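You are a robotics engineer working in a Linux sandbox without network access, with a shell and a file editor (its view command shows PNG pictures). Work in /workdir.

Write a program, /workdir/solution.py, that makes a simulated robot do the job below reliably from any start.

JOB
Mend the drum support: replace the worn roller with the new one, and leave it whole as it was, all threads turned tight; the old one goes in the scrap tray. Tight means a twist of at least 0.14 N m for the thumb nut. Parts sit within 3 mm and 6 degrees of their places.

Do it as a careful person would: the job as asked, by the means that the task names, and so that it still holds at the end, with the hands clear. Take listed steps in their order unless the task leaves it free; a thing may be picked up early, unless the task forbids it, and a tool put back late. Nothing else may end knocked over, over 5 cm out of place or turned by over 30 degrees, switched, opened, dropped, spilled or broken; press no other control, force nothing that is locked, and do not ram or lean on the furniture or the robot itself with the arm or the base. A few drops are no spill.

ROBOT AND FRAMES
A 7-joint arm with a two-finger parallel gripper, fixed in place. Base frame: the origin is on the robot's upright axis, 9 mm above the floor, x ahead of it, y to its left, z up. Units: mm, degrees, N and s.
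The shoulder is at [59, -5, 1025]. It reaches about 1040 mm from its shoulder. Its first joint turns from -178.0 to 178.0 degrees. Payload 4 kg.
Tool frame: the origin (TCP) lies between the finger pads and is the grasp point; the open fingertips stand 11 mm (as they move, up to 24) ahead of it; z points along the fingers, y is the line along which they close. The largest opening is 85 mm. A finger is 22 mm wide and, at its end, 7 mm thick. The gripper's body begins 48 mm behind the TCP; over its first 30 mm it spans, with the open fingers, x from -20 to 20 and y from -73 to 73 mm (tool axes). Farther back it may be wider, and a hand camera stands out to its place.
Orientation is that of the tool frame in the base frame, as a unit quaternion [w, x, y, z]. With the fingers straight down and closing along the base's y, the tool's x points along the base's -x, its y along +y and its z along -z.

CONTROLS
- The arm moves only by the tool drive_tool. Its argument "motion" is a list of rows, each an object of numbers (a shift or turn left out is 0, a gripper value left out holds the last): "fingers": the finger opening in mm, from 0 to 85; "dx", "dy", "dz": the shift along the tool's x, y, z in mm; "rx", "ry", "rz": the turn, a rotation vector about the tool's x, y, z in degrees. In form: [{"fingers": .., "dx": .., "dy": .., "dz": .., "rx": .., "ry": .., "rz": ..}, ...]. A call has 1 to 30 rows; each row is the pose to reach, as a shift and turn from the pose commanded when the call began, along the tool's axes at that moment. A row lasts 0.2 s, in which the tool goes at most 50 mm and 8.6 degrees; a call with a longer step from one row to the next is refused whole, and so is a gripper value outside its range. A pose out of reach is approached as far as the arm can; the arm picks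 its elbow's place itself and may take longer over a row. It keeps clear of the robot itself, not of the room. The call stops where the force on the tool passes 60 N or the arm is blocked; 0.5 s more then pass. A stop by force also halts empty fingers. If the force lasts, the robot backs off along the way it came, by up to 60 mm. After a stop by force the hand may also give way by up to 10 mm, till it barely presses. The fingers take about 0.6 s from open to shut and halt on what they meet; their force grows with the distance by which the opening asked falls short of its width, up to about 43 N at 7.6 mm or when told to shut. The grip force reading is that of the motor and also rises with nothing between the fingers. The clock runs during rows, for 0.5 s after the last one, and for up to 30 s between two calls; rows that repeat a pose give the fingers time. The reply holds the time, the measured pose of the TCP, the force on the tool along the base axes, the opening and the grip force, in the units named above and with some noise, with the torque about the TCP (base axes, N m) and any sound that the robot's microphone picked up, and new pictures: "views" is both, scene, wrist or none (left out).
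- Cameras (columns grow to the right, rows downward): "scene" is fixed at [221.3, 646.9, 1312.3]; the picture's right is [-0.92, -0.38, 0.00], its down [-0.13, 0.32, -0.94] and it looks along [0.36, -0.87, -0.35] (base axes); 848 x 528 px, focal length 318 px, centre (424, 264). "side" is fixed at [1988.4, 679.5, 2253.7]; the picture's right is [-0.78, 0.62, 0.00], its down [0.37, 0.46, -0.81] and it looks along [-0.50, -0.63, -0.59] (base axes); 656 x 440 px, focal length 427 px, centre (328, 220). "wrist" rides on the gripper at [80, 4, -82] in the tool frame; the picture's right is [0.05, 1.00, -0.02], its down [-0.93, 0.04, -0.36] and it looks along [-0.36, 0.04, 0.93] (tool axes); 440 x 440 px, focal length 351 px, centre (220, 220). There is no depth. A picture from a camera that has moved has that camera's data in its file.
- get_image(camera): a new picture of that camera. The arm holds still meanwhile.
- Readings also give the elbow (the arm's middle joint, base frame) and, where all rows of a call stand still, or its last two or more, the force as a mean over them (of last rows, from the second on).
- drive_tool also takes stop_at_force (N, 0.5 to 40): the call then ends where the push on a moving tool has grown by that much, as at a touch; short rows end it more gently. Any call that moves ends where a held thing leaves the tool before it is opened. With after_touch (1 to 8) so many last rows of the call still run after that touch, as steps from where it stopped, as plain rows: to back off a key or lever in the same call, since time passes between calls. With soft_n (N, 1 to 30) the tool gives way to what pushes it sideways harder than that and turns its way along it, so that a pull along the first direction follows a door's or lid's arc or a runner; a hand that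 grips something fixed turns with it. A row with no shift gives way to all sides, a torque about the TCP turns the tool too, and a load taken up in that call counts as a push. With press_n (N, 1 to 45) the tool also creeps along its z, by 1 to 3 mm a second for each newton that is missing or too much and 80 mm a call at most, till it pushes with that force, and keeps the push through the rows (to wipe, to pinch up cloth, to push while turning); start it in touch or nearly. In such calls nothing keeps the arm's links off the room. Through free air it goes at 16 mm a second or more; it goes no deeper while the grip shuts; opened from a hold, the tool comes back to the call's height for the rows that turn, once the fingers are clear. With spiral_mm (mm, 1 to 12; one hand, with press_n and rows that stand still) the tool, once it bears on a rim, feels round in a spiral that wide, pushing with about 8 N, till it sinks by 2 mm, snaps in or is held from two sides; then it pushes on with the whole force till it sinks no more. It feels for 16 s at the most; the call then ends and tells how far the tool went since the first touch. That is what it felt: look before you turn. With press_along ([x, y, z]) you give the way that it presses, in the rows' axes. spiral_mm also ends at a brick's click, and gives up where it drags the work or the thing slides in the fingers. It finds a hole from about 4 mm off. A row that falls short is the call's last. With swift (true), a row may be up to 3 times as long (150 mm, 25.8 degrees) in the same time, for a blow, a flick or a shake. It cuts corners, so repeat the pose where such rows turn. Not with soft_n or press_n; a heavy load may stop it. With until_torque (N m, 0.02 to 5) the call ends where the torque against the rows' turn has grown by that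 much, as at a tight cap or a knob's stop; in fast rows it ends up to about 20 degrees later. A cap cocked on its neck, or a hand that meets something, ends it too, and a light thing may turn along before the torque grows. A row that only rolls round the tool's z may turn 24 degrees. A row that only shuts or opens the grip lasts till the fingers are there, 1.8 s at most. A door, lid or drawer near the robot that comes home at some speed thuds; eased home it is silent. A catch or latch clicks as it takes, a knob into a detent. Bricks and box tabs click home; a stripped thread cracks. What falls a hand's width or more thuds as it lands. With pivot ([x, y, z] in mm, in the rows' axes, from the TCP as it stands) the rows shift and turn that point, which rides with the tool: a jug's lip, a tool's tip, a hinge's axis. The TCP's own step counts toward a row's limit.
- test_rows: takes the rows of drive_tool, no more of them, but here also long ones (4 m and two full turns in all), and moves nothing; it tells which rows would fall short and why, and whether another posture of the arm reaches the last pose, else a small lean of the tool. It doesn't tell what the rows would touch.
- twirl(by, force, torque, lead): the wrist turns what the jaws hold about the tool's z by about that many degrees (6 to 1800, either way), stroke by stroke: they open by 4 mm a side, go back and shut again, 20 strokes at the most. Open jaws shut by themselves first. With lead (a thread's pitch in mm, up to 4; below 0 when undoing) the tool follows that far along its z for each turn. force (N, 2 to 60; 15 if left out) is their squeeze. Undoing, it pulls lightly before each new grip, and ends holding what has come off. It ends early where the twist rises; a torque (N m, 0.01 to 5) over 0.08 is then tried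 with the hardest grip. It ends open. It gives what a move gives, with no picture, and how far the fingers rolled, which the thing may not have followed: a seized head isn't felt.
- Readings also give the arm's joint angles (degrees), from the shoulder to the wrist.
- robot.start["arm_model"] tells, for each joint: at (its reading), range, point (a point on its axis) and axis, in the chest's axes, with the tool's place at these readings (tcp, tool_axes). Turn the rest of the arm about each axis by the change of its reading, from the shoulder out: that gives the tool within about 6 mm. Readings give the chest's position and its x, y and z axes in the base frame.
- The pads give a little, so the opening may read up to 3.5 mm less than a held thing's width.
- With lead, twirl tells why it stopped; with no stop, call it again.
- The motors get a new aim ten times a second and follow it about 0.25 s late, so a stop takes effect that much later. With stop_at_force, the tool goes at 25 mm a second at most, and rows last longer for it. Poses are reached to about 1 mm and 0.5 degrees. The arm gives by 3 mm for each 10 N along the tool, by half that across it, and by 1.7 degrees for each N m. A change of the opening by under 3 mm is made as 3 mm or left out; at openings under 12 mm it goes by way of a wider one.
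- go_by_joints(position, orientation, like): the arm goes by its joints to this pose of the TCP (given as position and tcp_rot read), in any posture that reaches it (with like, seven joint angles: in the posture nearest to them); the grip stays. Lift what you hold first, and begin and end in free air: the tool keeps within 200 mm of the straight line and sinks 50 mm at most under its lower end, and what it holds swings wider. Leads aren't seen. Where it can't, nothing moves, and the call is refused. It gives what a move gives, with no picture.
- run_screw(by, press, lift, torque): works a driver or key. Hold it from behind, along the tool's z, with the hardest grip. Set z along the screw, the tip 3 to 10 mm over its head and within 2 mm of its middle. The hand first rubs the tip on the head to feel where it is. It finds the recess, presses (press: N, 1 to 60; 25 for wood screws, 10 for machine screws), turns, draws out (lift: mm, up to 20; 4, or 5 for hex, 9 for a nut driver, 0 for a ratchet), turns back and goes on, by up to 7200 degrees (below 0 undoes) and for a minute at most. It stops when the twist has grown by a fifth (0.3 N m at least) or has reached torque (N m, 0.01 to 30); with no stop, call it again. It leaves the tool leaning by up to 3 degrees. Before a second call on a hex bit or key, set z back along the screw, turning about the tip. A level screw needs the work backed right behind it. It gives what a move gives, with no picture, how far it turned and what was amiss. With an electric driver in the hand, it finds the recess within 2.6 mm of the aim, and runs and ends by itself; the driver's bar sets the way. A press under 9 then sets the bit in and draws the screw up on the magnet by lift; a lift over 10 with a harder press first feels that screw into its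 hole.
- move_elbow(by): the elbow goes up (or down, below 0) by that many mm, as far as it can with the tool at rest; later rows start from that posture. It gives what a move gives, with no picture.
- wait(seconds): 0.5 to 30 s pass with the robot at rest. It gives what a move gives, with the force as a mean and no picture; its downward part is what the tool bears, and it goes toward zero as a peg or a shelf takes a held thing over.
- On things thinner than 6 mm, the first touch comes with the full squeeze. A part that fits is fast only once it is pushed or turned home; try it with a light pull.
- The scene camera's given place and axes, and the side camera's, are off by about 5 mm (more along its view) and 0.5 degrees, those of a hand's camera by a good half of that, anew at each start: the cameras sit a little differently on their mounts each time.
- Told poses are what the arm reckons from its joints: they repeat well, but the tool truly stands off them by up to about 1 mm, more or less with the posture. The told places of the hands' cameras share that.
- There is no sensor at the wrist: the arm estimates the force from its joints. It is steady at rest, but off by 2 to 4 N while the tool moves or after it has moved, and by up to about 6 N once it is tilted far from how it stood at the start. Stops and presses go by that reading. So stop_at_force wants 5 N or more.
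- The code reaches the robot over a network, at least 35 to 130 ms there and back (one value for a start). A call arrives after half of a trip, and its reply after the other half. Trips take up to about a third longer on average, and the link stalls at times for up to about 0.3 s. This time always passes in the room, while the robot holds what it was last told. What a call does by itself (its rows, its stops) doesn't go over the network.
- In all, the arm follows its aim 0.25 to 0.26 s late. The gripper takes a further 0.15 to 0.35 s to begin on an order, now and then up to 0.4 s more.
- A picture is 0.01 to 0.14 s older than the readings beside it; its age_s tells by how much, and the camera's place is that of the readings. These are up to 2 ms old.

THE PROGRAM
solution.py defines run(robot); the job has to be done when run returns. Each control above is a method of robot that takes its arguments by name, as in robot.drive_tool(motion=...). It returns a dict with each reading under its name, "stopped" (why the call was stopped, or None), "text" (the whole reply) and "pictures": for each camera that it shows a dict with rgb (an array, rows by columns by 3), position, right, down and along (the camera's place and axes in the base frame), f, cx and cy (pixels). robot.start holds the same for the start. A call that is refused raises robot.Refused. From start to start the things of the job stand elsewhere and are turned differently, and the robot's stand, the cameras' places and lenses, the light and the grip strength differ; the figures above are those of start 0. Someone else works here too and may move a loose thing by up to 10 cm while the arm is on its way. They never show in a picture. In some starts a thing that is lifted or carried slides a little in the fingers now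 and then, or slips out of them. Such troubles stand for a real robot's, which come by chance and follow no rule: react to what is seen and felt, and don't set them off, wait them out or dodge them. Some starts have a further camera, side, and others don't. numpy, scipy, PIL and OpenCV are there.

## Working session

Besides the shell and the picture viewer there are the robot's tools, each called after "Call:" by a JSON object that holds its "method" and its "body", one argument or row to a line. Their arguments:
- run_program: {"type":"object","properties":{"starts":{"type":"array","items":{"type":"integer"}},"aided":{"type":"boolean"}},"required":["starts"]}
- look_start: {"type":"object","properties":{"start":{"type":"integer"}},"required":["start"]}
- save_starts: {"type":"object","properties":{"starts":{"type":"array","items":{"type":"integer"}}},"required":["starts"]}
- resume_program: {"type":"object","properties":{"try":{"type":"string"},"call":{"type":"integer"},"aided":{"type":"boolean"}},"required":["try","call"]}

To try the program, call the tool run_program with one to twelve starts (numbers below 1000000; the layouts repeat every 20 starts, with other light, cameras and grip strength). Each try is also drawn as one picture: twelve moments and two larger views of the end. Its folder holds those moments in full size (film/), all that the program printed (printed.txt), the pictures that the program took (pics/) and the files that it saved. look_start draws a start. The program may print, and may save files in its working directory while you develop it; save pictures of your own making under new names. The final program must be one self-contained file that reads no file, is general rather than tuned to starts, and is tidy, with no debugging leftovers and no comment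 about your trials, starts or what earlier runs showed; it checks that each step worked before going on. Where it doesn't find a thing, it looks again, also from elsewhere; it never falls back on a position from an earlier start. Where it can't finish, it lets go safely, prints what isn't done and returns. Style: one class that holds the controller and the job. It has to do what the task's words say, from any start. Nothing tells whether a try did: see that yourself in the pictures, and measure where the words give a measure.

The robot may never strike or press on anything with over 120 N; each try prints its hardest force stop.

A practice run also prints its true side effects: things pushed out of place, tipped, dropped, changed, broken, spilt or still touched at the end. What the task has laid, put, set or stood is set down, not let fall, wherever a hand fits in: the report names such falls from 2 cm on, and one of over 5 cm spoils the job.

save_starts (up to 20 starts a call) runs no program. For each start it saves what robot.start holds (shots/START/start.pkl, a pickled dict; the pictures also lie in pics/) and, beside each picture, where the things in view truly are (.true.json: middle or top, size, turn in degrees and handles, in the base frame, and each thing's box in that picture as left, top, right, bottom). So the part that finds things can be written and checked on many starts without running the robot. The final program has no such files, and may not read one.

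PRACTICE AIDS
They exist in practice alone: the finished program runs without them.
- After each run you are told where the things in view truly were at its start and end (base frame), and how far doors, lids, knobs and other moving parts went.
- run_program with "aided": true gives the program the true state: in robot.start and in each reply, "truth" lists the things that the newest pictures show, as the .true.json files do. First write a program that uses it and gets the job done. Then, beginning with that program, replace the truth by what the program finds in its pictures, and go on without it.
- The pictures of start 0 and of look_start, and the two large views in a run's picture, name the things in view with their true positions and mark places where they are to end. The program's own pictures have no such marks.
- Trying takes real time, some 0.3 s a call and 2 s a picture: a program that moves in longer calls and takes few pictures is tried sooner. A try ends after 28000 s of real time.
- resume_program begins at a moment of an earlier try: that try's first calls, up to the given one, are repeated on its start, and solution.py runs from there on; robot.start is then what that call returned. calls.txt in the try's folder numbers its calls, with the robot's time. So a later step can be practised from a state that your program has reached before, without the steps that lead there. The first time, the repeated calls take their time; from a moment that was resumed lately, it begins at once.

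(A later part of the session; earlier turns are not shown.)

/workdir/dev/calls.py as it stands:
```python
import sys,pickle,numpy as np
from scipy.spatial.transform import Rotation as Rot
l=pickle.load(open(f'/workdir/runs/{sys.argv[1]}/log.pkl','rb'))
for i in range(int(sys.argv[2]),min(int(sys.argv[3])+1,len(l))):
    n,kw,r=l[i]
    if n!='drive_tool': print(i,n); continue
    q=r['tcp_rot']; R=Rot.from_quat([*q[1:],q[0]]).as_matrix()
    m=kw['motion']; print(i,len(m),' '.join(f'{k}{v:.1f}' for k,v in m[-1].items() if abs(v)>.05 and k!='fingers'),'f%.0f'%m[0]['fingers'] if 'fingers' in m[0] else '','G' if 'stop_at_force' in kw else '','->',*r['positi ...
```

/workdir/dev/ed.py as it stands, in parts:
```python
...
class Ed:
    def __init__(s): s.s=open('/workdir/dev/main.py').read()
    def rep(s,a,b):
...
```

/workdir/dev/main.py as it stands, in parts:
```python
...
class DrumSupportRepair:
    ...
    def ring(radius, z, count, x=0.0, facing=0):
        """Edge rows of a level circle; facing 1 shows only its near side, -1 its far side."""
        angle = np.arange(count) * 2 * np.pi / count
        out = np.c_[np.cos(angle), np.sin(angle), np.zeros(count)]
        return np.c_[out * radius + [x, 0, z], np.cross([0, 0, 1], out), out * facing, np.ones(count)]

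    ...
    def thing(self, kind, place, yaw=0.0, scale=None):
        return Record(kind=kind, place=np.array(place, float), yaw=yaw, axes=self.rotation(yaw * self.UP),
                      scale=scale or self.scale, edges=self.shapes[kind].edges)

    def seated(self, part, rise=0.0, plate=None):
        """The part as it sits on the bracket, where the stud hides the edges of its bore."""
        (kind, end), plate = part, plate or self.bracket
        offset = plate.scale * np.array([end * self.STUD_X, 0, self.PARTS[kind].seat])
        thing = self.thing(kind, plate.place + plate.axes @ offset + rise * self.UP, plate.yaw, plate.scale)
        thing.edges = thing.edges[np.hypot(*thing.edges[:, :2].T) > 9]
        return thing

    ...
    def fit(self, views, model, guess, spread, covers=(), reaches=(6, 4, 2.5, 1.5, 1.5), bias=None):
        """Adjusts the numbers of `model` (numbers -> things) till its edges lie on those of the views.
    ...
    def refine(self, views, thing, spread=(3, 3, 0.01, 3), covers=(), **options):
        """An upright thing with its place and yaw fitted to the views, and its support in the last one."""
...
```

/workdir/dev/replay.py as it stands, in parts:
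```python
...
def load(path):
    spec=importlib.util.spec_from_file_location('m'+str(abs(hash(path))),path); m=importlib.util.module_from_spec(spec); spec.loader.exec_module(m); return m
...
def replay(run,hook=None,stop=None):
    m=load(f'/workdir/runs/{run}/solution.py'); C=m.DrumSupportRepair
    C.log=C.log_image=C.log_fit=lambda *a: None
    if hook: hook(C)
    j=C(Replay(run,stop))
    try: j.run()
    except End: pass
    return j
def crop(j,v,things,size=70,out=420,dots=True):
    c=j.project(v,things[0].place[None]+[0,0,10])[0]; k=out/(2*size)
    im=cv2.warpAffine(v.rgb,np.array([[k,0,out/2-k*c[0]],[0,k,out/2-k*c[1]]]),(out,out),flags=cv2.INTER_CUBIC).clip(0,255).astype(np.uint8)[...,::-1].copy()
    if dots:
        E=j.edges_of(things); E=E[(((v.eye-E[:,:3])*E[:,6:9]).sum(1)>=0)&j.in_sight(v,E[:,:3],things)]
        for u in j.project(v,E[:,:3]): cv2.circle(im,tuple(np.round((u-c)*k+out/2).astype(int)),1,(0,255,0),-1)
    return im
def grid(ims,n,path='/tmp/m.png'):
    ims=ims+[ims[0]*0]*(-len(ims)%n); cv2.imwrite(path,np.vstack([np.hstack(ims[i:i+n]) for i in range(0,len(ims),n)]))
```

```bash
cd /workdir && python - <<'E'
import pickle,numpy as np,glob
np.set_printoptions(precision=0,suppress=True,linewidth=200)
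l=pickle.load(open('/workdir/runs/012_start35/log.pkl','rb'))
print(l[0][2]['arm_model']['range'])
for i in [0,1,3,5,7,9,11,13,15,17,19,21,23,25,27,28,29,30,31,38,46]: print(i,l[i][0][:5],np.array(l[i][2]['joint angles']),np.array(l[i][2]['position']),np.array(l[i][2]['elbow']))
print(l[30][2]['text'][:600])
for s in range(20):
    st=pickle.load(open(f'/workdir/shots/{s}/start.pkl','rb')); print(s,st['arm_model']['range'][0],np.array(st['joint angles']),np.array(st['position']))
E
```

```text
[[-175.0, 175.0], [-126.0, 126.0], [-175.0, 175.0], [2.0, 145.0], [-175.0, 175.0], [-117.0, 117.0], [-175.0, 175.0]]
0 start [121. -45.  79.  90.  44.  98. 141.] [ 458.  -45. 1064.] [ 220. -246. 1327.]
1 drive [134. -45.  91.  70.  47. 104. 132.] [ 538.  -54. 1095.] [ 272. -203. 1327.]
3 drive [135. -38. 105.  70.  37.  97. 123.] [ 537.  -53. 1094.] [ 249. -170. 1360.]
5 drive [175. -40. 103.  68.  39.  99. 118.] [ 470.  265. 1094.] [ 325.   -9. 1352.]
7 drive [176. -53. 105.  78.  51.  86.  47.] [509. 278. 956.] [ 392.  -12. 1284.]
9 drive [175. -64.  97.  85.  64.  85.  36.] [500. 290. 883.] [ 437.  -17. 1212.]
11 drive [174. -57.  96.  78.  56.  91.  25.] [505. 276. 966.] [ 407.  -22. 1262.]
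13 drive [175. -51. 106.  78.  48.  85. -41.] [506. 275. 965.] [ 382.  -12. 1296.]
15 drive [176. -56. 110.  86.  54.  76. -46.] [506. 276. 880.] [ 407.  -13. 1262.]
17 drive [ 175.  -53.  116.   86.   49.   72. -131.] [512. 263. 880.] [ 392.  -13. 1284.]
19 drive [ 175.  -51.  106.   78.   49.   85. -132.] [506. 276. 965.] [ 383.  -14. 1295.]
21 drive [ 176.  -56.  110.   86.   54.   76. -136.] [505. 276. 880.] [ 408.  -13. 1262.]
23 drive [ 176.  -60.  110.   87.   57.   74. -138.] [506. 276. 854.] [ 420.  -14. 1243.]
25 drive [ 175.  -57.  108.   86.   55.   77. -136.] [506. 276. 887.] [ 408.  -18. 1260.]
27 drive [ 163.  -39.  128.   65.   29.   88. -169.] [ 588.   93. 1040.] [ 314.  -61. 1355.]
28 drive [ 163.  -39.  128.   65.   30.   89. -169.] [ 588.   94. 1041.] [ 314.  -61. 1355.]
29 drive [ 175.  -39.  119.   70.   33.   88. -176.] [ 519.  241. 1041.] [ 321.   -7. 1355.]
30 move_ [ 175.  -39.  119.   70.   33.   88. -176.] [ 520.  241. 1041.] [ 321.   -7. 1355.]
31 drive [ 176.  -39.  119.   70.   33.   88. -175.] [ 518.  245. 1042.] [ 322.   -5. 1355.]
38 drive [ 176.  -43.  132.   85.   33.   67. -175.] [531. 218. 907.] [ 344.   -6. 1335.]
46 drive [ 175.  -39.  131.   79.   30.   75. -173.] [533. 214. 967.] [ 321.   -6. 1356.]
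clock: 46.0
position: [519.7, 240.7, 1041.4]
tcp_rot: [0.004, -0.459, 0.889, 0.004]
wrist_force: [1.4, -2.2, 1.8]
wrist_torque: [0.4, 0.19, 0.16]
gripper_width: 85.1
grasp_force: 0.1
joint angles: [175.2, -39.1, 119.4, 69.9, 33.1, 88.1, -175.5]
elbow: [320.9, -7.1, 1354.9]
out of reach, approached as far as the arm can: row 1
chest position: [0.0, 0.1, 1024.8]
chest axes: [[1.0, 0.0, 0.0], [0.0, 1.0, 0.0], [0.0, 0.0, 1.0]]
0 [-175.0, 175.0] [  -5.   28.   36.   79.  -16.   78. -138.] [ 495. -224. 1020.]
1 [-175.0, 175.0] [   5.   28.   42.   77.  -19.   82. -144.] [ 518. -165. 1038.]
2 [-175.0, 175.0] [   1.   13.   20.   88.   -4.   80. -160.] [ 448. -101. 1068.]
3 [-175.0, 175.0] [  -4.   14.   26.   89.   -6.   78. -149.] [ 429. -165. 1060.]
4 [-175.0, 175.0] [-28.  15. -60.  88.  13.  85. 148.] [ 408.  115. 1096.]
5 [-175.0, 175.0] [  -0.   28.   39.   78.  -18.   80. -141.] [ 506. -197. 1027.]
6 [-175.0, 175.0] [ 57.  16.  -1.  98.   0.  66. 122.] [272. 340. 995.]
7 [-175.0, 175.0] [   4.   21.   42.   81.  -14.   84. -142.] [ 464. -181. 1073.]
8 [-175.0, 175.0] [ 62.  18.  -0.  91.   0.  71. 117.] [ 255.  382. 1010.]
9 [-175.0, 175.0] [-23.  24. -64.  87.  21.  83. 139.] [ 439.  136. 1066.]
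10 [-175.0, 175.0] [96. 23. -1. 85.  0. 73. 83.] [   8.  459. 1010.]
11 [-175.0, 175.0] [-27.  36. -53.  81.  29.  77. 153.] [543.  25. 992.]
12 [-175.0, 175.0] [-45.  39. -92.  85.  40.  95. 136.] [ 459.   25. 1078.]
13 [-175.0, 175.0] [  14.   17.   51.   90.  -13.   79. -141.] [ 429. -165. 1057.]
14 [-175.0, 175.0] [ 65.  20.  -2.  90.   1.  70. 113.] [ 237.  403. 1002.]
15 [-175.0, 175.0] [-30.  26. -64.  92.  23.  77. 144.] [ 451.   90. 1030.]
16 [-175.0, 175.0] [ 41.  26.  -2.  70.   1.  84. 137.] [ 428.  335. 1060.]
17 [-175.0, 175.0] [   2.   27.   40.   81.  -18.   78. -141.] [ 499. -191. 1022.]
18 [-175.0, 175.0] [   6.   19.   43.   85.  -13.   81. -142.] [ 448. -178. 1063.]
19 [-175.0, 175.0] [-24.  26. -60.  79.  22.  87. 146.] [ 474.  100. 1084.]
```

```bash
cd /workdir && python dev/calls.py 012_start38 89 95 40; python dev/calls.py 012_start22 198 204 40; grep -v -e candidate -e ' spot ' runs/012_start34/log.txt | awk '$1>=415 && $1<=462' | cut -c1-150; python dev/calls.py 012_start34 428 448; cat dev/replay.py
```

```text
89 1 dz-3.0   -> 556.5 164.0 851.4 y166.3 ln 0.2 -0.0 F -0.7 -1.6 -1.5 T 0.03 w 25.5 
90 1 dz-3.0   -> 556.3 164.1 854.0 y166.3 ln 0.1 -0.0 F -1.0 -1.9 -2.2 T 0.04 w 25.5 
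91 3 dz-8.0  G -> 556.1 163.9 862.1 y166.3 ln 0.1 -0.0 F -1.0 -1.1 -1.4 T 0.01 w 25.5 
92 1 dz-25.6   -> 556.2 164.1 888.1 y166.3 ln 0.1 0.1 F 0.7 -2.2 -1.3 T 0.03 w 25.5 
93 3 dx-58.3 dy-82.1 rz15.1   -> 594.2 70.0 887.4 y151.5 ln 0.1 0.1 F 0.4 0.7 -0.2 T 0.23 w 21.5 stopped in row 3: the held thing left th
94 1 dx0.4 dy0.4 rx0.1 ry0.1 rz0.1   -> 594.2 71.1 887.5 y151.6 ln 0.0 0.1 F 0.9 0.6 -0.1 T 0.21 w 21.5 
95 1  f40  -> 594.2 71.3 887.5 y151.6 ln 0.1 0.1 F 1.0 0.4 -0.1 T 0.21 w 39.6 
198 1 dy0.2   -> 561.4 211.7 794.4 y145.0 ln -0.0 -0.1 F 0.1 0.9 -0.5 T 0.01 w 65.6 
199 1  f0  -> 561.2 212.6 794.4 y145.0 ln -0.0 -0.1 F 1.1 -0.3 0.8 T 0.0 w 51.7 
200 16 dz-62.7  G -> 561.3 212.6 857.6 y145.0 ln -0.0 -0.1 F -1.1 0.0 -1.4 T -0.07 w 51.7 
201 1 dz-30.7   -> 561.8 212.9 888.4 y145.0 ln 0.2 -0.1 F 0.3 -1.0 1.3 T 0.0 w 40.8 stopped in row 1: the held thing left th
202 1 dx-0.5 dz0.9 rx0.1 ry0.2   -> 561.8 212.8 888.3 y145.0 ln 0.1 -0.0 F -0.1 -0.6 0.8 T 0.0 w 0.0 stopped in row 1: the held thing left th
203 1 dx-0.4 dy0.1 dz0.8 ry0.1   -> 561.8 212.9 887.4 y145.0 ln 0.1 -0.0 F -0.5 -1.0 -1.7 T 0.04 w 0.0 
204 1  f66  -> 561.7 212.8 887.2 y145.0 ln 0.1 -0.0 F -0.5 -1.0 -1.7 T 0.04 w 65.6 
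415 t647  twist 0.06
417 t649  turned ('nut', 1) 11.00 from rise 0 [0.1, -0.3, 0.9] 0.23 40.10
419 t651  twist 0.19
421 t653  turned ('nut', 1) 11.00 from rise 0 [0.9, -0.1, 2.7] 0.24 39.90
423 t655  twist 0.24
425 t657  turned ('nut', 1) 11.00 from rise 0 [1.4, 0.5, 0.4] 0.16 40.10
427 t659  twist 0.05
429 t661  turned ('nut', 1) 11.00 from rise 0 [-1.2, 1.4, 0.7] 0.21 40.50
431 t663  twist 0.16
433 t665  turned ('nut', 1) 11.00 from rise 0 [-0.2, -0.7, 1.3] 0.34 39.80
435 t667  twist 0.29
437 t669  turned ('nut', 1) 11.00 from rise 0 [-1.6, -0.4, 2.8] 0.35 40.10
439 t671  twist 0.27
441 t672  turned ('nut', 1) 11.00 from rise 0 [0.8, 1.4, -0.2] 0.29 39.30
443 t674  twist 0.27
444 t675   bracket [-0.69  0.97  0.   -0.56  1.24] [1.24] [0.45]
448 t682   bracket [ 0.33  0.82 -0.   -0.39  0.63] [0.63] [1.]
448 t682  straighten -37.55
452 t689   bracket [-0.16  1.22 -0.    0.16  0.07] [0.7] [0.98]
456 t694  grasp ('bar', 0) 0.16
459 t700   bracket [-0.27  0.11 -0.    0.48 -0.49] [0.21] [0.2]
428 1  f0  -> 397.3 346.6 832.8 y147.4 ln -0.4 -0.1 F 1.1 0.1 0.1 T 0.07 w 25.6 
429 1 rz11.0   -> 396.7 347.0 832.6 y136.6 ln -0.1 -0.3 F -1.2 1.4 0.7 T 0.21 w 25.2 
430 1    -> 396.6 346.9 832.6 y136.6 ln -0.0 -0.1 F -2.3 1.5 1.0 T 0.13 w 25.2 
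431 1  f39  -> 397.5 346.0 833.0 y136.1 ln -0.0 -0.1 F -0.4 0.0 0.7 T -0.03 w 39.2 
432 1  f0  -> 397.5 346.1 833.1 y136.1 ln -0.0 -0.1 F -0.5 0.0 1.1 T -0.02 w 25.2 
433 1 rz11.0   -> 397.2 346.1 833.1 y125.9 ln -0.1 -0.1 F -0.2 -0.7 1.3 T 0.34 w 25.2 
434 1    -> 397.2 346.1 833.1 y125.7 ln -0.1 -0.1 F -0.4 -0.8 1.0 T 0.31 w 25.2 
435 1  f39  -> 397.9 347.0 832.8 y125.2 ln -0.1 -0.1 F 0.9 -0.5 0.8 T 0.02 w 39.2 
436 1  f0  -> 397.8 346.8 832.9 y125.2 ln -0.2 -0.0 F 0.2 -0.9 1.0 T 0.04 w 25.6 
437 1 rz11.0   -> 396.5 346.7 833.0 y114.7 ln -0.2 -0.0 F -1.6 -0.4 2.8 T 0.35 w 25.6 
438 1    -> 396.6 346.7 833.0 y114.7 ln -0.2 -0.0 F -3.1 -1.8 2.9 T 0.34 w 25.6 
439 1  f39  -> 397.7 346.9 832.3 y114.2 ln -0.2 -0.0 F -1.1 0.0 0.1 T 0.07 w 39.2 
440 1  f0  -> 397.4 346.8 832.5 y114.2 ln -0.2 -0.0 F -2.4 -0.2 0.6 T 0.07 w 25.6 
441 1 rz11.0   -> 397.3 346.4 832.5 y103.6 ln -0.2 -0.0 F 0.8 1.4 -0.2 T 0.29 w 25.6 
442 1    -> 397.3 346.4 832.5 y103.6 ln -0.2 -0.0 F 0.6 0.4 -0.3 T 0.22 w 25.6 
443 1  f39  -> 397.3 346.4 832.5 y103.2 ln -0.2 -0.0 F -0.1 0.3 -0.1 T -0.05 w 39.6 
444 1    -> 397.4 346.4 832.6 y103.2 ln -0.2 -0.0 F 0.0 0.3 0.1 T -0.05 w 39.6 
445 2 dz-49.3   -> 397.8 346.8 882.4 y103.2 ln -0.1 0.1 F 1.4 -0.6 0.3 T -0.11 w 39.6 
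446 5 dx-38.7 dy78.2 dz-155.0 rz37.6 f85  -> 482.4 327.5 1036.7 y65.6 ln -0.4 0.2 F -0.2 -0.4 1.3 T 0.03 w 85.2 
447 9 rz211.4   -> 482.9 326.9 1037.0 y-146.1 ln 0.1 -0.2 F -0.6 -0.7 1.2 T 0.03 w 85.2 
448 1    -> 483.1 326.7 1036.8 y-145.8 ln 0.2 -0.2 F -0.5 -0.7 1.0 T 0.03 w 85.2 
import sys,os,pickle,importlib.util,numpy as np,cv2,copy
def load(path):
    spec=importlib.util.spec_from_file_location('m'+str(abs(hash(path))),path); m=importlib.util.module_from_spec(spec); spec.loader.exec_module(m); return m
class End(BaseException): pass
class Replay:
    class Refused(Exception): pass
    def __init__(s,run,stop=None):
        s.l=pickle.load(open(f'/workdir/runs/{run}/log.pkl','rb')); s.i=0; s.start=s.get(0); s.stop=stop or len(s.l)
    def get(s,i):
        r=dict(s.l[i][2]); r['pictures']={k:{**p,'rgb':cv2.imdecode(p['rgb'],1)} for k,p in r['pictures'].items()}; return r
    def __getattr__(s,name):
        def call(**kw):
            s.i+=1
            if s.i>=s.stop or s.l[s.i][0]!=name: raise End()
            return s.get(s.i)
        return call
def replay(run,hook=None,stop=None):
    m=load(f'/workdir/runs/{run}/solution.py'); C=m.DrumSupportRepair
    C.log=C.log_image=C.log_fit=lambda *a: None
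    if hook: hook(C)
    j=C(Replay(run,stop))
    try: j.run()
    except End: pass
    return j
def crop(j,v,things,size=70,out=420,dots=True):
    c=j.project(v,things[0].place[None]+[0,0,10])[0]; k=out/(2*size)
    im=cv2.warpAffine(v.rgb,np.array([[k,0,out/2-k*c[0]],[0,k,out/2-k*c[1]]]),(out,out),flags=cv2.INTER_CUBIC).clip(0,255).astype(np.uint8)[...,::-1].copy()
    if dots:
        E=j.edges_of(things); E=E[(((v.eye-E[:,:3])*E[:,6:9]).sum(1)>=0)&j.in_sight(v,E[:,:3],things)]
        for u in j.project(v,E[:,:3]): cv2.circle(im,tuple(np.round((u-c)*k+out/2).astype(int)),1,(0,255,0),-1)
    return im
def grid(ims,n,path='/tmp/m.png'):
    ims=ims+[ims[0]*0]*(-len(ims)%n); cv2.imwrite(path,np.vstack([np.hstack(ims[i:i+n]) for i in range(0,len(ims),n)]))
```

```bash
cd /workdir && python - <<'E'
import pickle,numpy as np,cv2,sys
sys.path.insert(0,'dev')
from replay import grid
ims=[]
for run,idx,name in (('38',(432,434,436),'thumb nut'),('22',range(205,216),'worn roller')):
    l=pickle.load(open(f'/workdir/runs/012_start{run}/log.pkl','rb')); k=0
    for i in idx:
        r=l[i][2]
        if r['pictures'] and k<3:
            k+=1
            ims.append(cv2.imdecode(r['pictures']['wrist']['rgb'],1)[...,::-1].copy()); print(i,[t for t in r['truth'] if t['name']==name])
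grid(ims,3)
E
grep -v -e candidate runs/012_start22/log.txt | awk '$1>=203 && $1<=235' | awk '!/ spot / || $(NF-1)>0.5' | cut -c1-150
```

```text
432 [{'name': 'thumb nut', 'centre': [486.0, 280.0, 819.0], 'size': [27.0, 27.0, 15.0], 'yaw': -90.0, 'tilt': 0, 'foot_top_z': [812.0, 827.0]}, {'name': 'thumb nut', 'centre': [520.0, -69.0, 752.0], 'size': [27.0, 27.0, 15.0], 'yaw': 41.0, 'tilt': 180, 'foot_top_z': [745.0, 760.0]}]
434 [{'name': 'thumb nut', 'centre': [486.0, 280.0, 819.0], 'size': [27.0, 27.0, 15.0], 'yaw': -90.0, 'tilt': 0, 'foot_top_z': [812.0, 827.0]}, {'name': 'thumb nut', 'centre': [520.0, -69.0, 752.0], 'size': [27.0, 27.0, 15.0], 'yaw': 41.0, 'tilt': 180, 'foot_top_z': [745.0, 760.0]}]
436 [{'name': 'thumb nut', 'centre': [486.0, 280.0, 819.0], 'size': [27.0, 27.0, 15.0], 'yaw': -90.0, 'tilt': 0, 'foot_top_z': [812.0, 827.0]}, {'name': 'thumb nut', 'centre': [520.0, -69.0, 752.0], 'size': [27.0, 27.0, 15.0], 'yaw': 41.0, 'tilt': 180, 'foot_top_z': [745.0, 760.0]}]
206 [{'name': 'worn roller', 'centre': [562.0, 212.0, 780.0], 'size': [53.0, 51.0, 21.0], 'yaw': -49.0, 'tilt': 0, 'foot_top_z': [770.0, 791.0]}]
208 [{'name': 'worn roller', 'centre': [562.0, 212.0, 780.0], 'size': [53.0, 51.0, 21.0], 'yaw': -49.0, 'tilt': 0, 'foot_top_z': [770.0, 791.0]}]
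203 t344  LOST ('worn roller', 1) 0.00
206 t348   bracket [ 0.04 -0.04 -0.    0.02] [] [0.99]
206 t348   on stud ('worn roller', 1) [ 0.24 -0.23 -0.39] 0.93
206 t348    tint worn roller 0.11
208 t350   bracket [ 0.05 -0.06 -0.    0.01] [] [0.95]
212 t356  grasp ('worn roller', 1) 0.39
217 t367   tray [808.17  73.49 752.51] [104.96 104.21] 74.93 True
222 t377  set down ('worn roller', 1) 0.98 [1.5, -0.4, 0.7]
226 t382   tray [807.92  73.37 752.51] [104.85 104.24] 75.26 True
226 t382   spot worn roller [804.83  73.71 754.22] 0.00 0.94 1.00
226 t382    tint worn roller 0.10
226 t382 STEP fit the new roller
228 t386   spot new roller [403.94 447.68 752.42] 0.00 1.00 1.00
228 t386    tint new roller -0.01
231 t389  pick ('new roller', 1) [403.98 447.6  752.49] -0.01 0.00 1.00
235 t395  grasp ('new roller', 1) 0.39
235 t395   in hand before [-0.18 -0.35 24.59]
```

View /tmp/m.png

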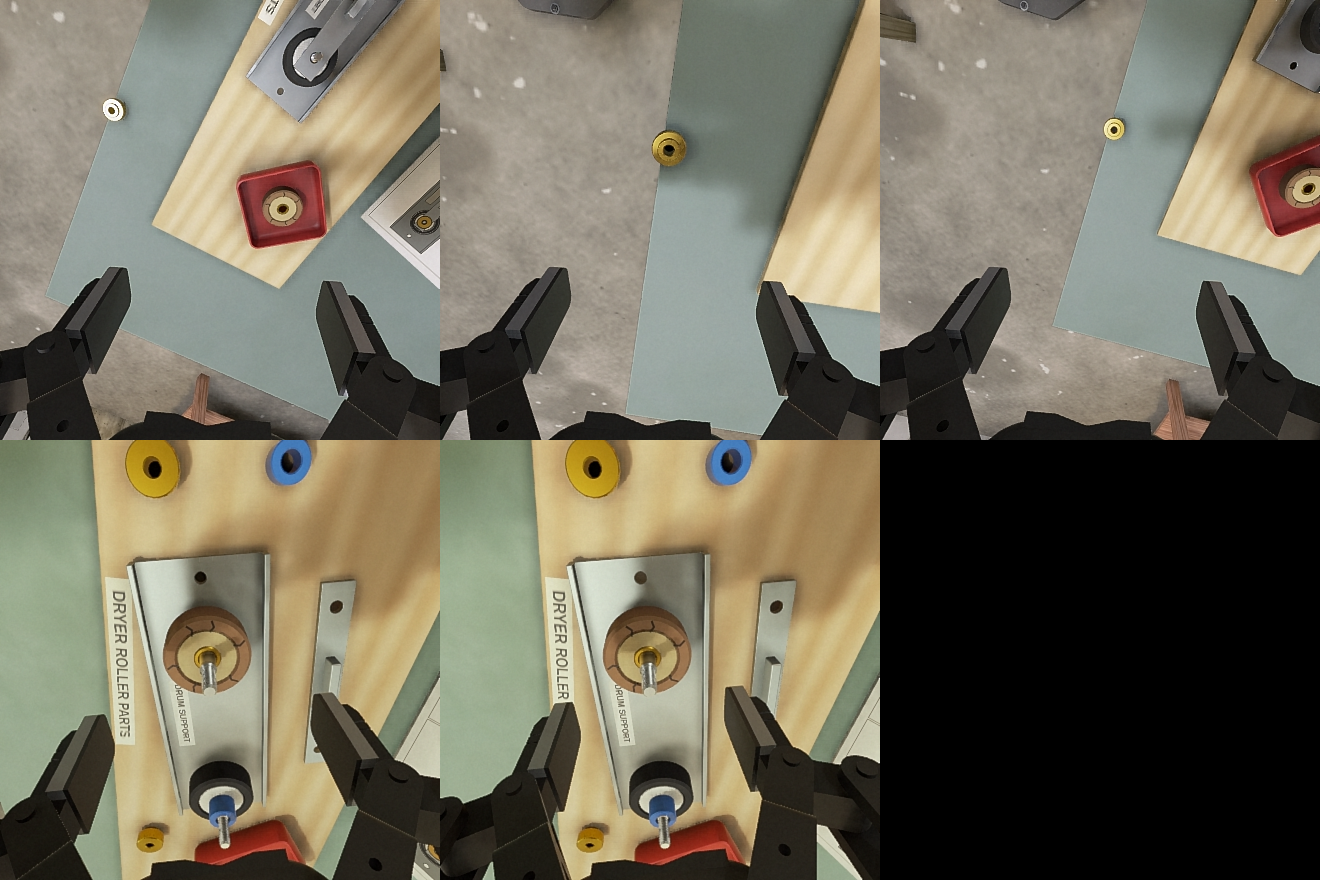

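```bash
cd /workdir && cat > /tmp/h.py <<'E'
import sys; sys.path.insert(0,'/workdir/dev')
from replay import *
np.set_printoptions(precision=2,suppress=True,linewidth=200)
ims=[]
def hook(C):
    old=C.height_on_stud
    def f(self,view,part):
        seat=self.seated(part)
        others = [self.seated(other, rise) for other, rise in self.mounted.items() if other != part]
        for rise in np.arange(0,7,1.5):
            t,s=self.refine([view], self.seated(part, rise), (0.6, 0.6, 2, 0.5), [self.bracket, *others],reaches=(3, 2, 1.5, 1.5))
            print(part,rise,t.place-seat.place,s)
            if part[0]=='spacer' and rise in(0,3): ims.append(crop(self,view,[t],45))
        if part[0]=='spacer': ims.append(crop(self,view,[t],45,dots=False))
        print([ (t['name'],t['foot_top_z']) for t in self.reply['truth']],self.bracket.place,self.scale)
        return old(self,view,part)
    C.height_on_stud=f
replay('012_start45',hook,314)
grid(ims,3)
E
python /tmp/h.py; grep -e calib -e 'touch err' runs/012_start45/log.txt; python dev/calls.py 012_start45 18 22; grep -h 'on stud' runs/01[12]_*/log.txt | sed 's/\[ */[/; s/ *\]/ ]/' | awk '{printf "%s:%s ", $5, $(NF-2)}' | tr ' ' '\n' | sort | tr -d "(',"| tr '\n' ' '; echo; for r in runs/012_start*; do grep -e ' twist' -e 'STEP tighten' -e 'turned.* 1[0-9][0-9]\.' -e 'torque grew' $r/log.txt | awk '/STEP/{printf " || "} /twist/{printf "%s ",$4} /turned/{printf "<%s> ",$9} /grew/{printf "!"}'; echo; done
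```

```text
('new roller', 1) 0.0 [-0.36 -0.17 -0.55] 1.0
('new roller', 1) 1.5 [-0.35 -0.13 -0.45] 1.0
('new roller', 1) 3.0 [-0.35 -0.08 -0.34] 1.0
('new roller', 1) 4.5 [-0.17  0.37  1.6 ] 0.6829268292682927
('new roller', 1) 6.0 [-0.2   0.74  3.97] 0.5925925925925926
17 t26  calibrated [   2.83    1.82    1.8    -0.06    0.29   -0.4   479.43 -132.79  744.86  -84.79    0.98    0.07    0.38] [0.98 0.98 0.97 0.96 0.94 0.96]
21 t36  touch error -1.58 [0.1, -0.8, 2.7]
18 3 dz85.1 rz-0.6 f0  -> 479.2 -132.2 879.8 y95.2 ln 0.2 -0.2 F 0.3 -0.9 0.8 T -0.24 w 0.0 
19 1    -> 479.2 -132.2 879.7 y95.1 ln 0.2 -0.2 F 0.4 -0.7 0.6 T -0.24 w 0.0 
20 1 dy-0.1 dz24.1   -> 479.7 -133.7 856.4 y95.1 ln 0.2 -0.2 F 0.5 -0.5 1.9 T -0.09 w 0.0 
21 28 dz28.0  G -> 479.7 -132.8 840.2 y95.2 ln 0.1 -0.2 F 0.1 -0.8 2.7 T 0.1 w 0.0 stopped in r
22 1 dx-0.2 dz-38.1 rx0.1 ry0.2   -> 479.2 -133.6 877.4 y95.2 ln -0.2 0.5 F -0.2 -0.4 2.1 T 0.06 w 0.0 
bar:-0.14 bar:-0.16 bar:-0.27 bar:-0.27 bar:-0.29 bar:-0.32 bar:-0.35 bar:-0.36 bar:-0.4 bar:-0.43 bar:-0.44 bar:-0.65 bar:0.04 bar:0.1 bar:0.12 bar:0.18 bar:0.26 bar:0.65 new:-0. new:-0.1 new:-0.16 new:-0.2 new:-0.25 new:-0.25 new:-0.29 new:-0.34 new:-0.43 new:-0.44 new:-0.44 new:-0.46 new:-0.51 new:-0.53 new:-0.55 new:-0.79 new:-0.81 new:0.06 new:0.26 spacer:-0.02 spacer:-0.18 spacer:-0.25 spacer:0. spacer:0.02 spacer:0.06 spacer:0.13 spacer:0.13 spacer:0.18 spacer:0.25 spacer:0.38 spacer:0.45 spacer:0.47 spacer:0.53 spacer:0.78 spacer:1.03 spacer:1.1 spacer:1.56 spacer:2.7 worn:-0.39 
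 || !0.00 -0.03 <1.33> !0.21 0.33 0.08 0.25 0.25  || <1.61> !-0.03 -0.02 !<0.91> 0.28 0.09 0.39 0.22 
 || <1.86> <1.37> <0.73> 0.19 0.33 0.09 0.42  || <2.07> <1.49> !<0.88> 0.36 0.22 -0.07 0.35 0.09 0.16 0.18 0.11 0.25 
 || <1.64> <1.19> !0.16 0.11 0.25 0.24 0.07 0.41 0.23  || <2.05> <1.33> !0.17 0.21 0.16 0.09 0.31 0.09 0.24 0.26 
 || <1.39> !<0.65> 0.33 0.08 0.15 0.28 0.13 0.30  || <1.65> !<0.93> 0.00 0.39 0.19 0.27 0.29 
 || <1.41> <0.40> -0.03 0.00 !0.06 0.19 0.24 0.05 0.16 0.29 0.27 0.27  || <2.11> <1.56> !0.36 0.16 0.30 0.31 

! || <2.14> <1.51> !<1.09> -0.03 -0.01 !-0.01 -0.04 !0.16 0.10 0.35 0.30 0.03 0.41  || !-0.06 -0.01 <1.62> !<0.91> 0.13 0.55 
 || <1.69> !<0.96> -0.02 -0.02 !<0.65> 0.36 0.09 0.25 0.34  || <1.67> <0.80> -0.10 -0.01 !0.05 0.18 0.30 0.11 0.36 0.26 
 || <1.39> <0.94> 0.12 0.18 0.14 0.05 0.30 0.13 0.25 0.22 0.04 <0.11> 0.01 0.30 0.19 0.15 0.30 0.11 0.26 0.27  || 
 || <1.94> <1.42> <0.80> -0.02 -0.03 !0.21 0.38 0.10 0.20 0.19 0.06 0.41  || <2.09> <1.60> <0.94> -0.03 -0.02 !0.22 0.05 0.34 0.20 0.00 0.28 0.14 0.19 0.28 
! || <1.45> !<0.62> 0.15 0.22 0.03 0.22 0.40 0.01 0.35 0.21  || !<1.43> -0.04 -0.03 <0.67> 0.45 0.24 
Traceback (most recent call last):
  File "/tmp/h.py", line 18, in <module>
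    replay('012_start45',hook,314)
    ~~~~~~^^^^^^^^^^^^^^^^^^^^^^^^
  File "/workdir/dev/replay.py", line 22, in replay
    try: j.run()
         ~~~~~^^
  File "/workdir/runs/012_start45/solution.py", line 1170, in run
    action(*arguments)
    ~~~~~~^^^^^^^^^^^^
  File "/workdir/runs/012_start45/solution.py", line 983, in put_on
    if self.is_on_stud(part):
       ~~~~~~~~~~~~~~~^^^^^^
  File "/workdir/runs/012_start45/solution.py", line 901, in is_on_stud
    rise = self.height_on_stud(view, part)
  File "/tmp/h.py", line 15, in f
    print([ (t['name'],t['foot_top_z']) for t in self.reply['truth']],self.bracket.place,self.scale)
                       ~^^^^^^^^^^^^^^
KeyError: 'foot_top_z'
```

View /tmp/m.png

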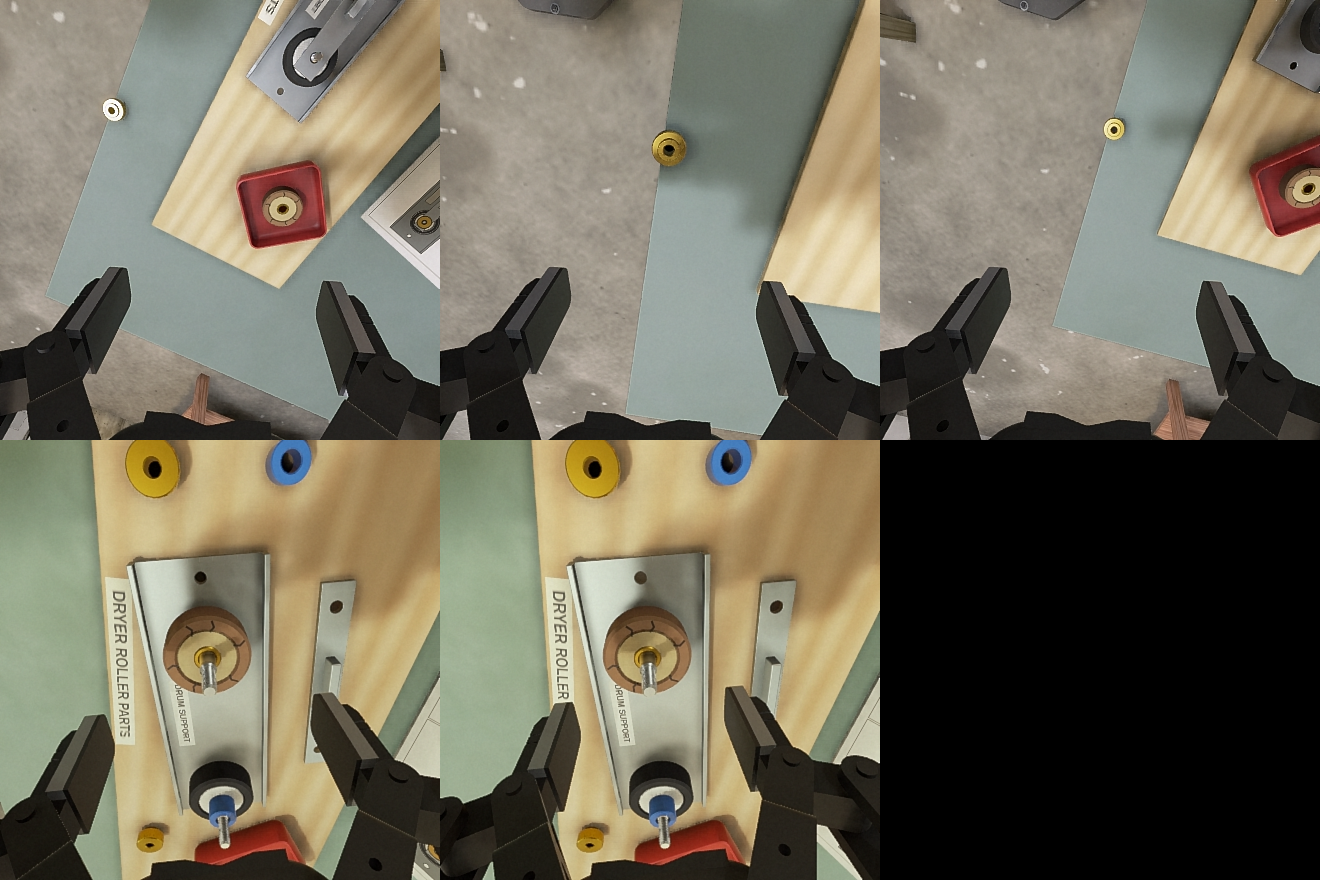

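```bash
cd /workdir && cat > solution.py <<'E'
import numpy as np
from scipy.spatial.transform import Rotation
def run(robot):
    s=robot.start; p=np.array(s['position']); az=np.degrees(np.arctan2(p[1],p[0]-60))
    print(np.round(s['joint angles']),np.round(p))
    w=np.copysign(150,s['joint angles'][6]); h=np.radians(az+w)
    q=[0,np.cos(h/2),np.sin(h/2),0]
    o=p[:2]/np.linalg.norm(p[:2])
    try:
        r=robot.go_by_joints(position=[*(o*480),1095],orientation=q,like=[az,20,0,80,0,80,w])
        print(np.round(r['joint angles']),r['position'],r['clock'],r['stopped'])
    except robot.Refused as e: print('refused',e)
E
```

```text
(no output)
```

Call:
{"method": "save_starts", "body": {
  "starts": [40,41,42,44,46,47,48,49,50,51,52,53,54,55,56,57,58,59,60,61]
}}

```text
shots/40: start.pkl, pics/000_scene.true.json, pics/000_wrist.true.json, pics/000_side.true.json
shots/41: start.pkl, pics/000_scene.true.json, pics/000_wrist.true.json, pics/000_side.true.json
shots/42: start.pkl, pics/000_scene.true.json, pics/000_wrist.true.json, pics/000_side.true.json
shots/44: start.pkl, pics/000_scene.true.json, pics/000_wrist.true.json, pics/000_side.true.json
shots/46: start.pkl, pics/000_scene.true.json, pics/000_wrist.true.json, pics/000_side.true.json
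shots/47: start.pkl, pics/000_scene.true.json, pics/000_wrist.true.json, pics/000_side.true.json
shots/48: start.pkl, pics/000_scene.true.json, pics/000_wrist.true.json, pics/000_side.true.json
shots/49: start.pkl, pics/000_scene.true.json, pics/000_wrist.true.json, pics/000_side.true.json
shots/50: start.pkl, pics/000_scene.true.json, pics/000_wrist.true.json, pics/000_side.true.json
shots/51: start.pkl, pics/000_scene.true.json, pics/000_wrist.true.json, pics/000_side.true.json
shots/52: start.pkl, pics/000_scene.true.json, pics/000_wrist.true.json, pics/000_side.true.json
shots/53: start.pkl, pics/000_scene.true.json, pics/000_wrist.true.json, pics/000_side.true.json
shots/54: start.pkl, pics/000_scene.true.json, pics/000_wrist.true.json, pics/000_side.true.json
shots/55: start.pkl, pics/000_scene.true.json, pics/000_wrist.true.json, pics/000_side.true.json
shots/56: start.pkl, pics/000_scene.true.json, pics/000_wrist.true.json, pics/000_side.true.json
shots/57: start.pkl, pics/000_scene.true.json, pics/000_wrist.true.json, pics/000_side.true.json
shots/58: start.pkl, pics/000_scene.true.json, pics/000_wrist.true.json, pics/000_side.true.json
shots/59: start.pkl, pics/000_scene.true.json, pics/000_wrist.true.json, pics/000_side.true.json
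shots/60: start.pkl, pics/000_scene.true.json, pics/000_wrist.true.json, pics/000_side.true.json
shots/61: start.pkl, pics/000_scene.true.json, pics/000_wrist.true.json, pics/000_side.true.json
```

Call:
{"method": "run_program", "body": {
  "starts": [35],
  "aided": true
}}

```text
start 35: the program ran to its end; ended at 6 s after 1 calls; force stops 0; side effects: none; picture: runs/014_start35/film.png
truly, at the start (base frame, mm): roller bracket middle [505.0, 276.0, 788.0], turned -66.0 degrees; new roller middle [345.0, 458.0, 762.0], turned 160.0 degrees; new roller middle [532.0, 216.0, 779.0], turned -66.0 degrees; spacer middle [532.0, 216.0, 797.0], turned -66.0 degrees; keeper bar middle [505.0, 276.0, 813.0], turned -66.0 degrees; thumb nut middle [478.0, 337.0, 819.0], turned -51.0 degrees; thumb nut middle [532.0, 216.0, 818.0], turned -66.0 degrees; worn roller middle [478.0, 337.0, 779.0], turned -66.0 degrees; scrap top [695.0, 116.0, 756.0], turned -170.0 degrees; scrap tray middle [695.0, 116.0, 766.0], turned -170.0 degrees
truly, at the end (base frame, mm): roller bracket middle [505.0, 276.0, 788.0], turned -66.0 degrees; new roller middle [345.0, 458.0, 762.0], turned 160.0 degrees; new roller middle [532.0, 216.0, 779.0], turned -66.0 degrees; spacer middle [532.0, 216.0, 797.0], turned -66.0 degrees; keeper bar middle [505.0, 276.0, 813.0], turned -66.0 degrees; thumb nut middle [478.0, 337.0, 819.0], turned -51.0 degrees; thumb nut middle [532.0, 216.0, 818.0], turned -66.0 degrees; worn roller middle [478.0, 337.0, 779.0], turned -66.0 degrees; scrap top [695.0, 116.0, 756.0], turned -170.0 degrees; scrap tray middle [695.0, 116.0, 766.0], turned -170.0 degrees
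[121. -45.  79.  90.  44.  98. 141.] [ 458.  -45. 1064.]
[ -6.  15.   1.  80.  -0.  85. 150.] [477.7, -47.1, 1095.1] 6.4 None
```

```bash
cd /workdir && python - <<'E'
import pickle,numpy as np,glob
np.set_printoptions(precision=0,suppress=True,linewidth=200)
for s in range(40,62):
    try: st=pickle.load(open(f'/workdir/shots/{s}/start.pkl','rb'))
    except: continue
    if st['joint angles'][1]<12 or abs(st['joint angles'][2])>65: print(s,np.array(st['joint angles']),np.array(st['position']))
E
```

```text
44 [124. -42.  80.  88.  42.  98. 140.] [ 459.  -26. 1081.]
48 [-32.  24. -74.  90.  23.  84. 137.] [ 420.  121. 1070.]
55 [ 80.   7.  -0.  91.  -0.  82. 100.] [ 121.  356. 1091.]
56 [118. -38.  79.  96.  38.  92. 139.] [ 425.  -11. 1063.]
57 [-40.  36. -68.  81.  33.  85. 153.] [ 516.  -17. 1036.]
59 [124. -44.  82.  88.  44.  97. 142.] [ 470.  -34. 1069.]
```

```bash
cd /workdir && cat > /tmp/h.py <<'E'
import sys; sys.path.insert(0,'/workdir/dev')
from replay import *
np.set_printoptions(precision=2,suppress=True,linewidth=200)
V=[]
def hook(C):
    old=C.look
    def f(self):
        v=old(self)
        if self.robot.i>430: V.append(v)
        return v
    C.look=f
j=replay('012_start38',hook,444)
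def model(n):
    t=j.thing('nut',n[:3]); t.edges=np.vstack([j.ring(13.9,9.6,48,facing=-1),j.ring(13.9,.5,48,facing=1),j.ring(4.6,15.7,16),j.ring(n[3],15.7,32,facing=-1),j.ring(n[3],10,32,facing=1)]); t.kind='x'
    return [t]
from types import SimpleNamespace as R
j.shapes['x']=R(bulk=np.zeros((0,5)))
for r in (7.5,8.5,9.5):
    n,s=j.fit(V,model,[520,-69,745,r],[2,2,1,2]); print(n,s,j.bracket.place)
grid([crop(j,v,model(n),30,300,d) for d in (0,1) for v in V[:4]],4)
E
python /tmp/h.py
```

```text
[520.06 -69.1  744.82   4.15] [0.7  0.95 0.93 0.89 0.91 0.92] [520.51 222.87 752.41]
[520.06 -69.1  744.82   4.16] [0.69 0.94 0.94 0.89 0.9  0.92] [520.51 222.87 752.41]
[519.9  -68.97 744.71   8.54] [0.8  0.94 0.84 0.89 0.84 0.9 ] [520.51 222.87 752.41]
```

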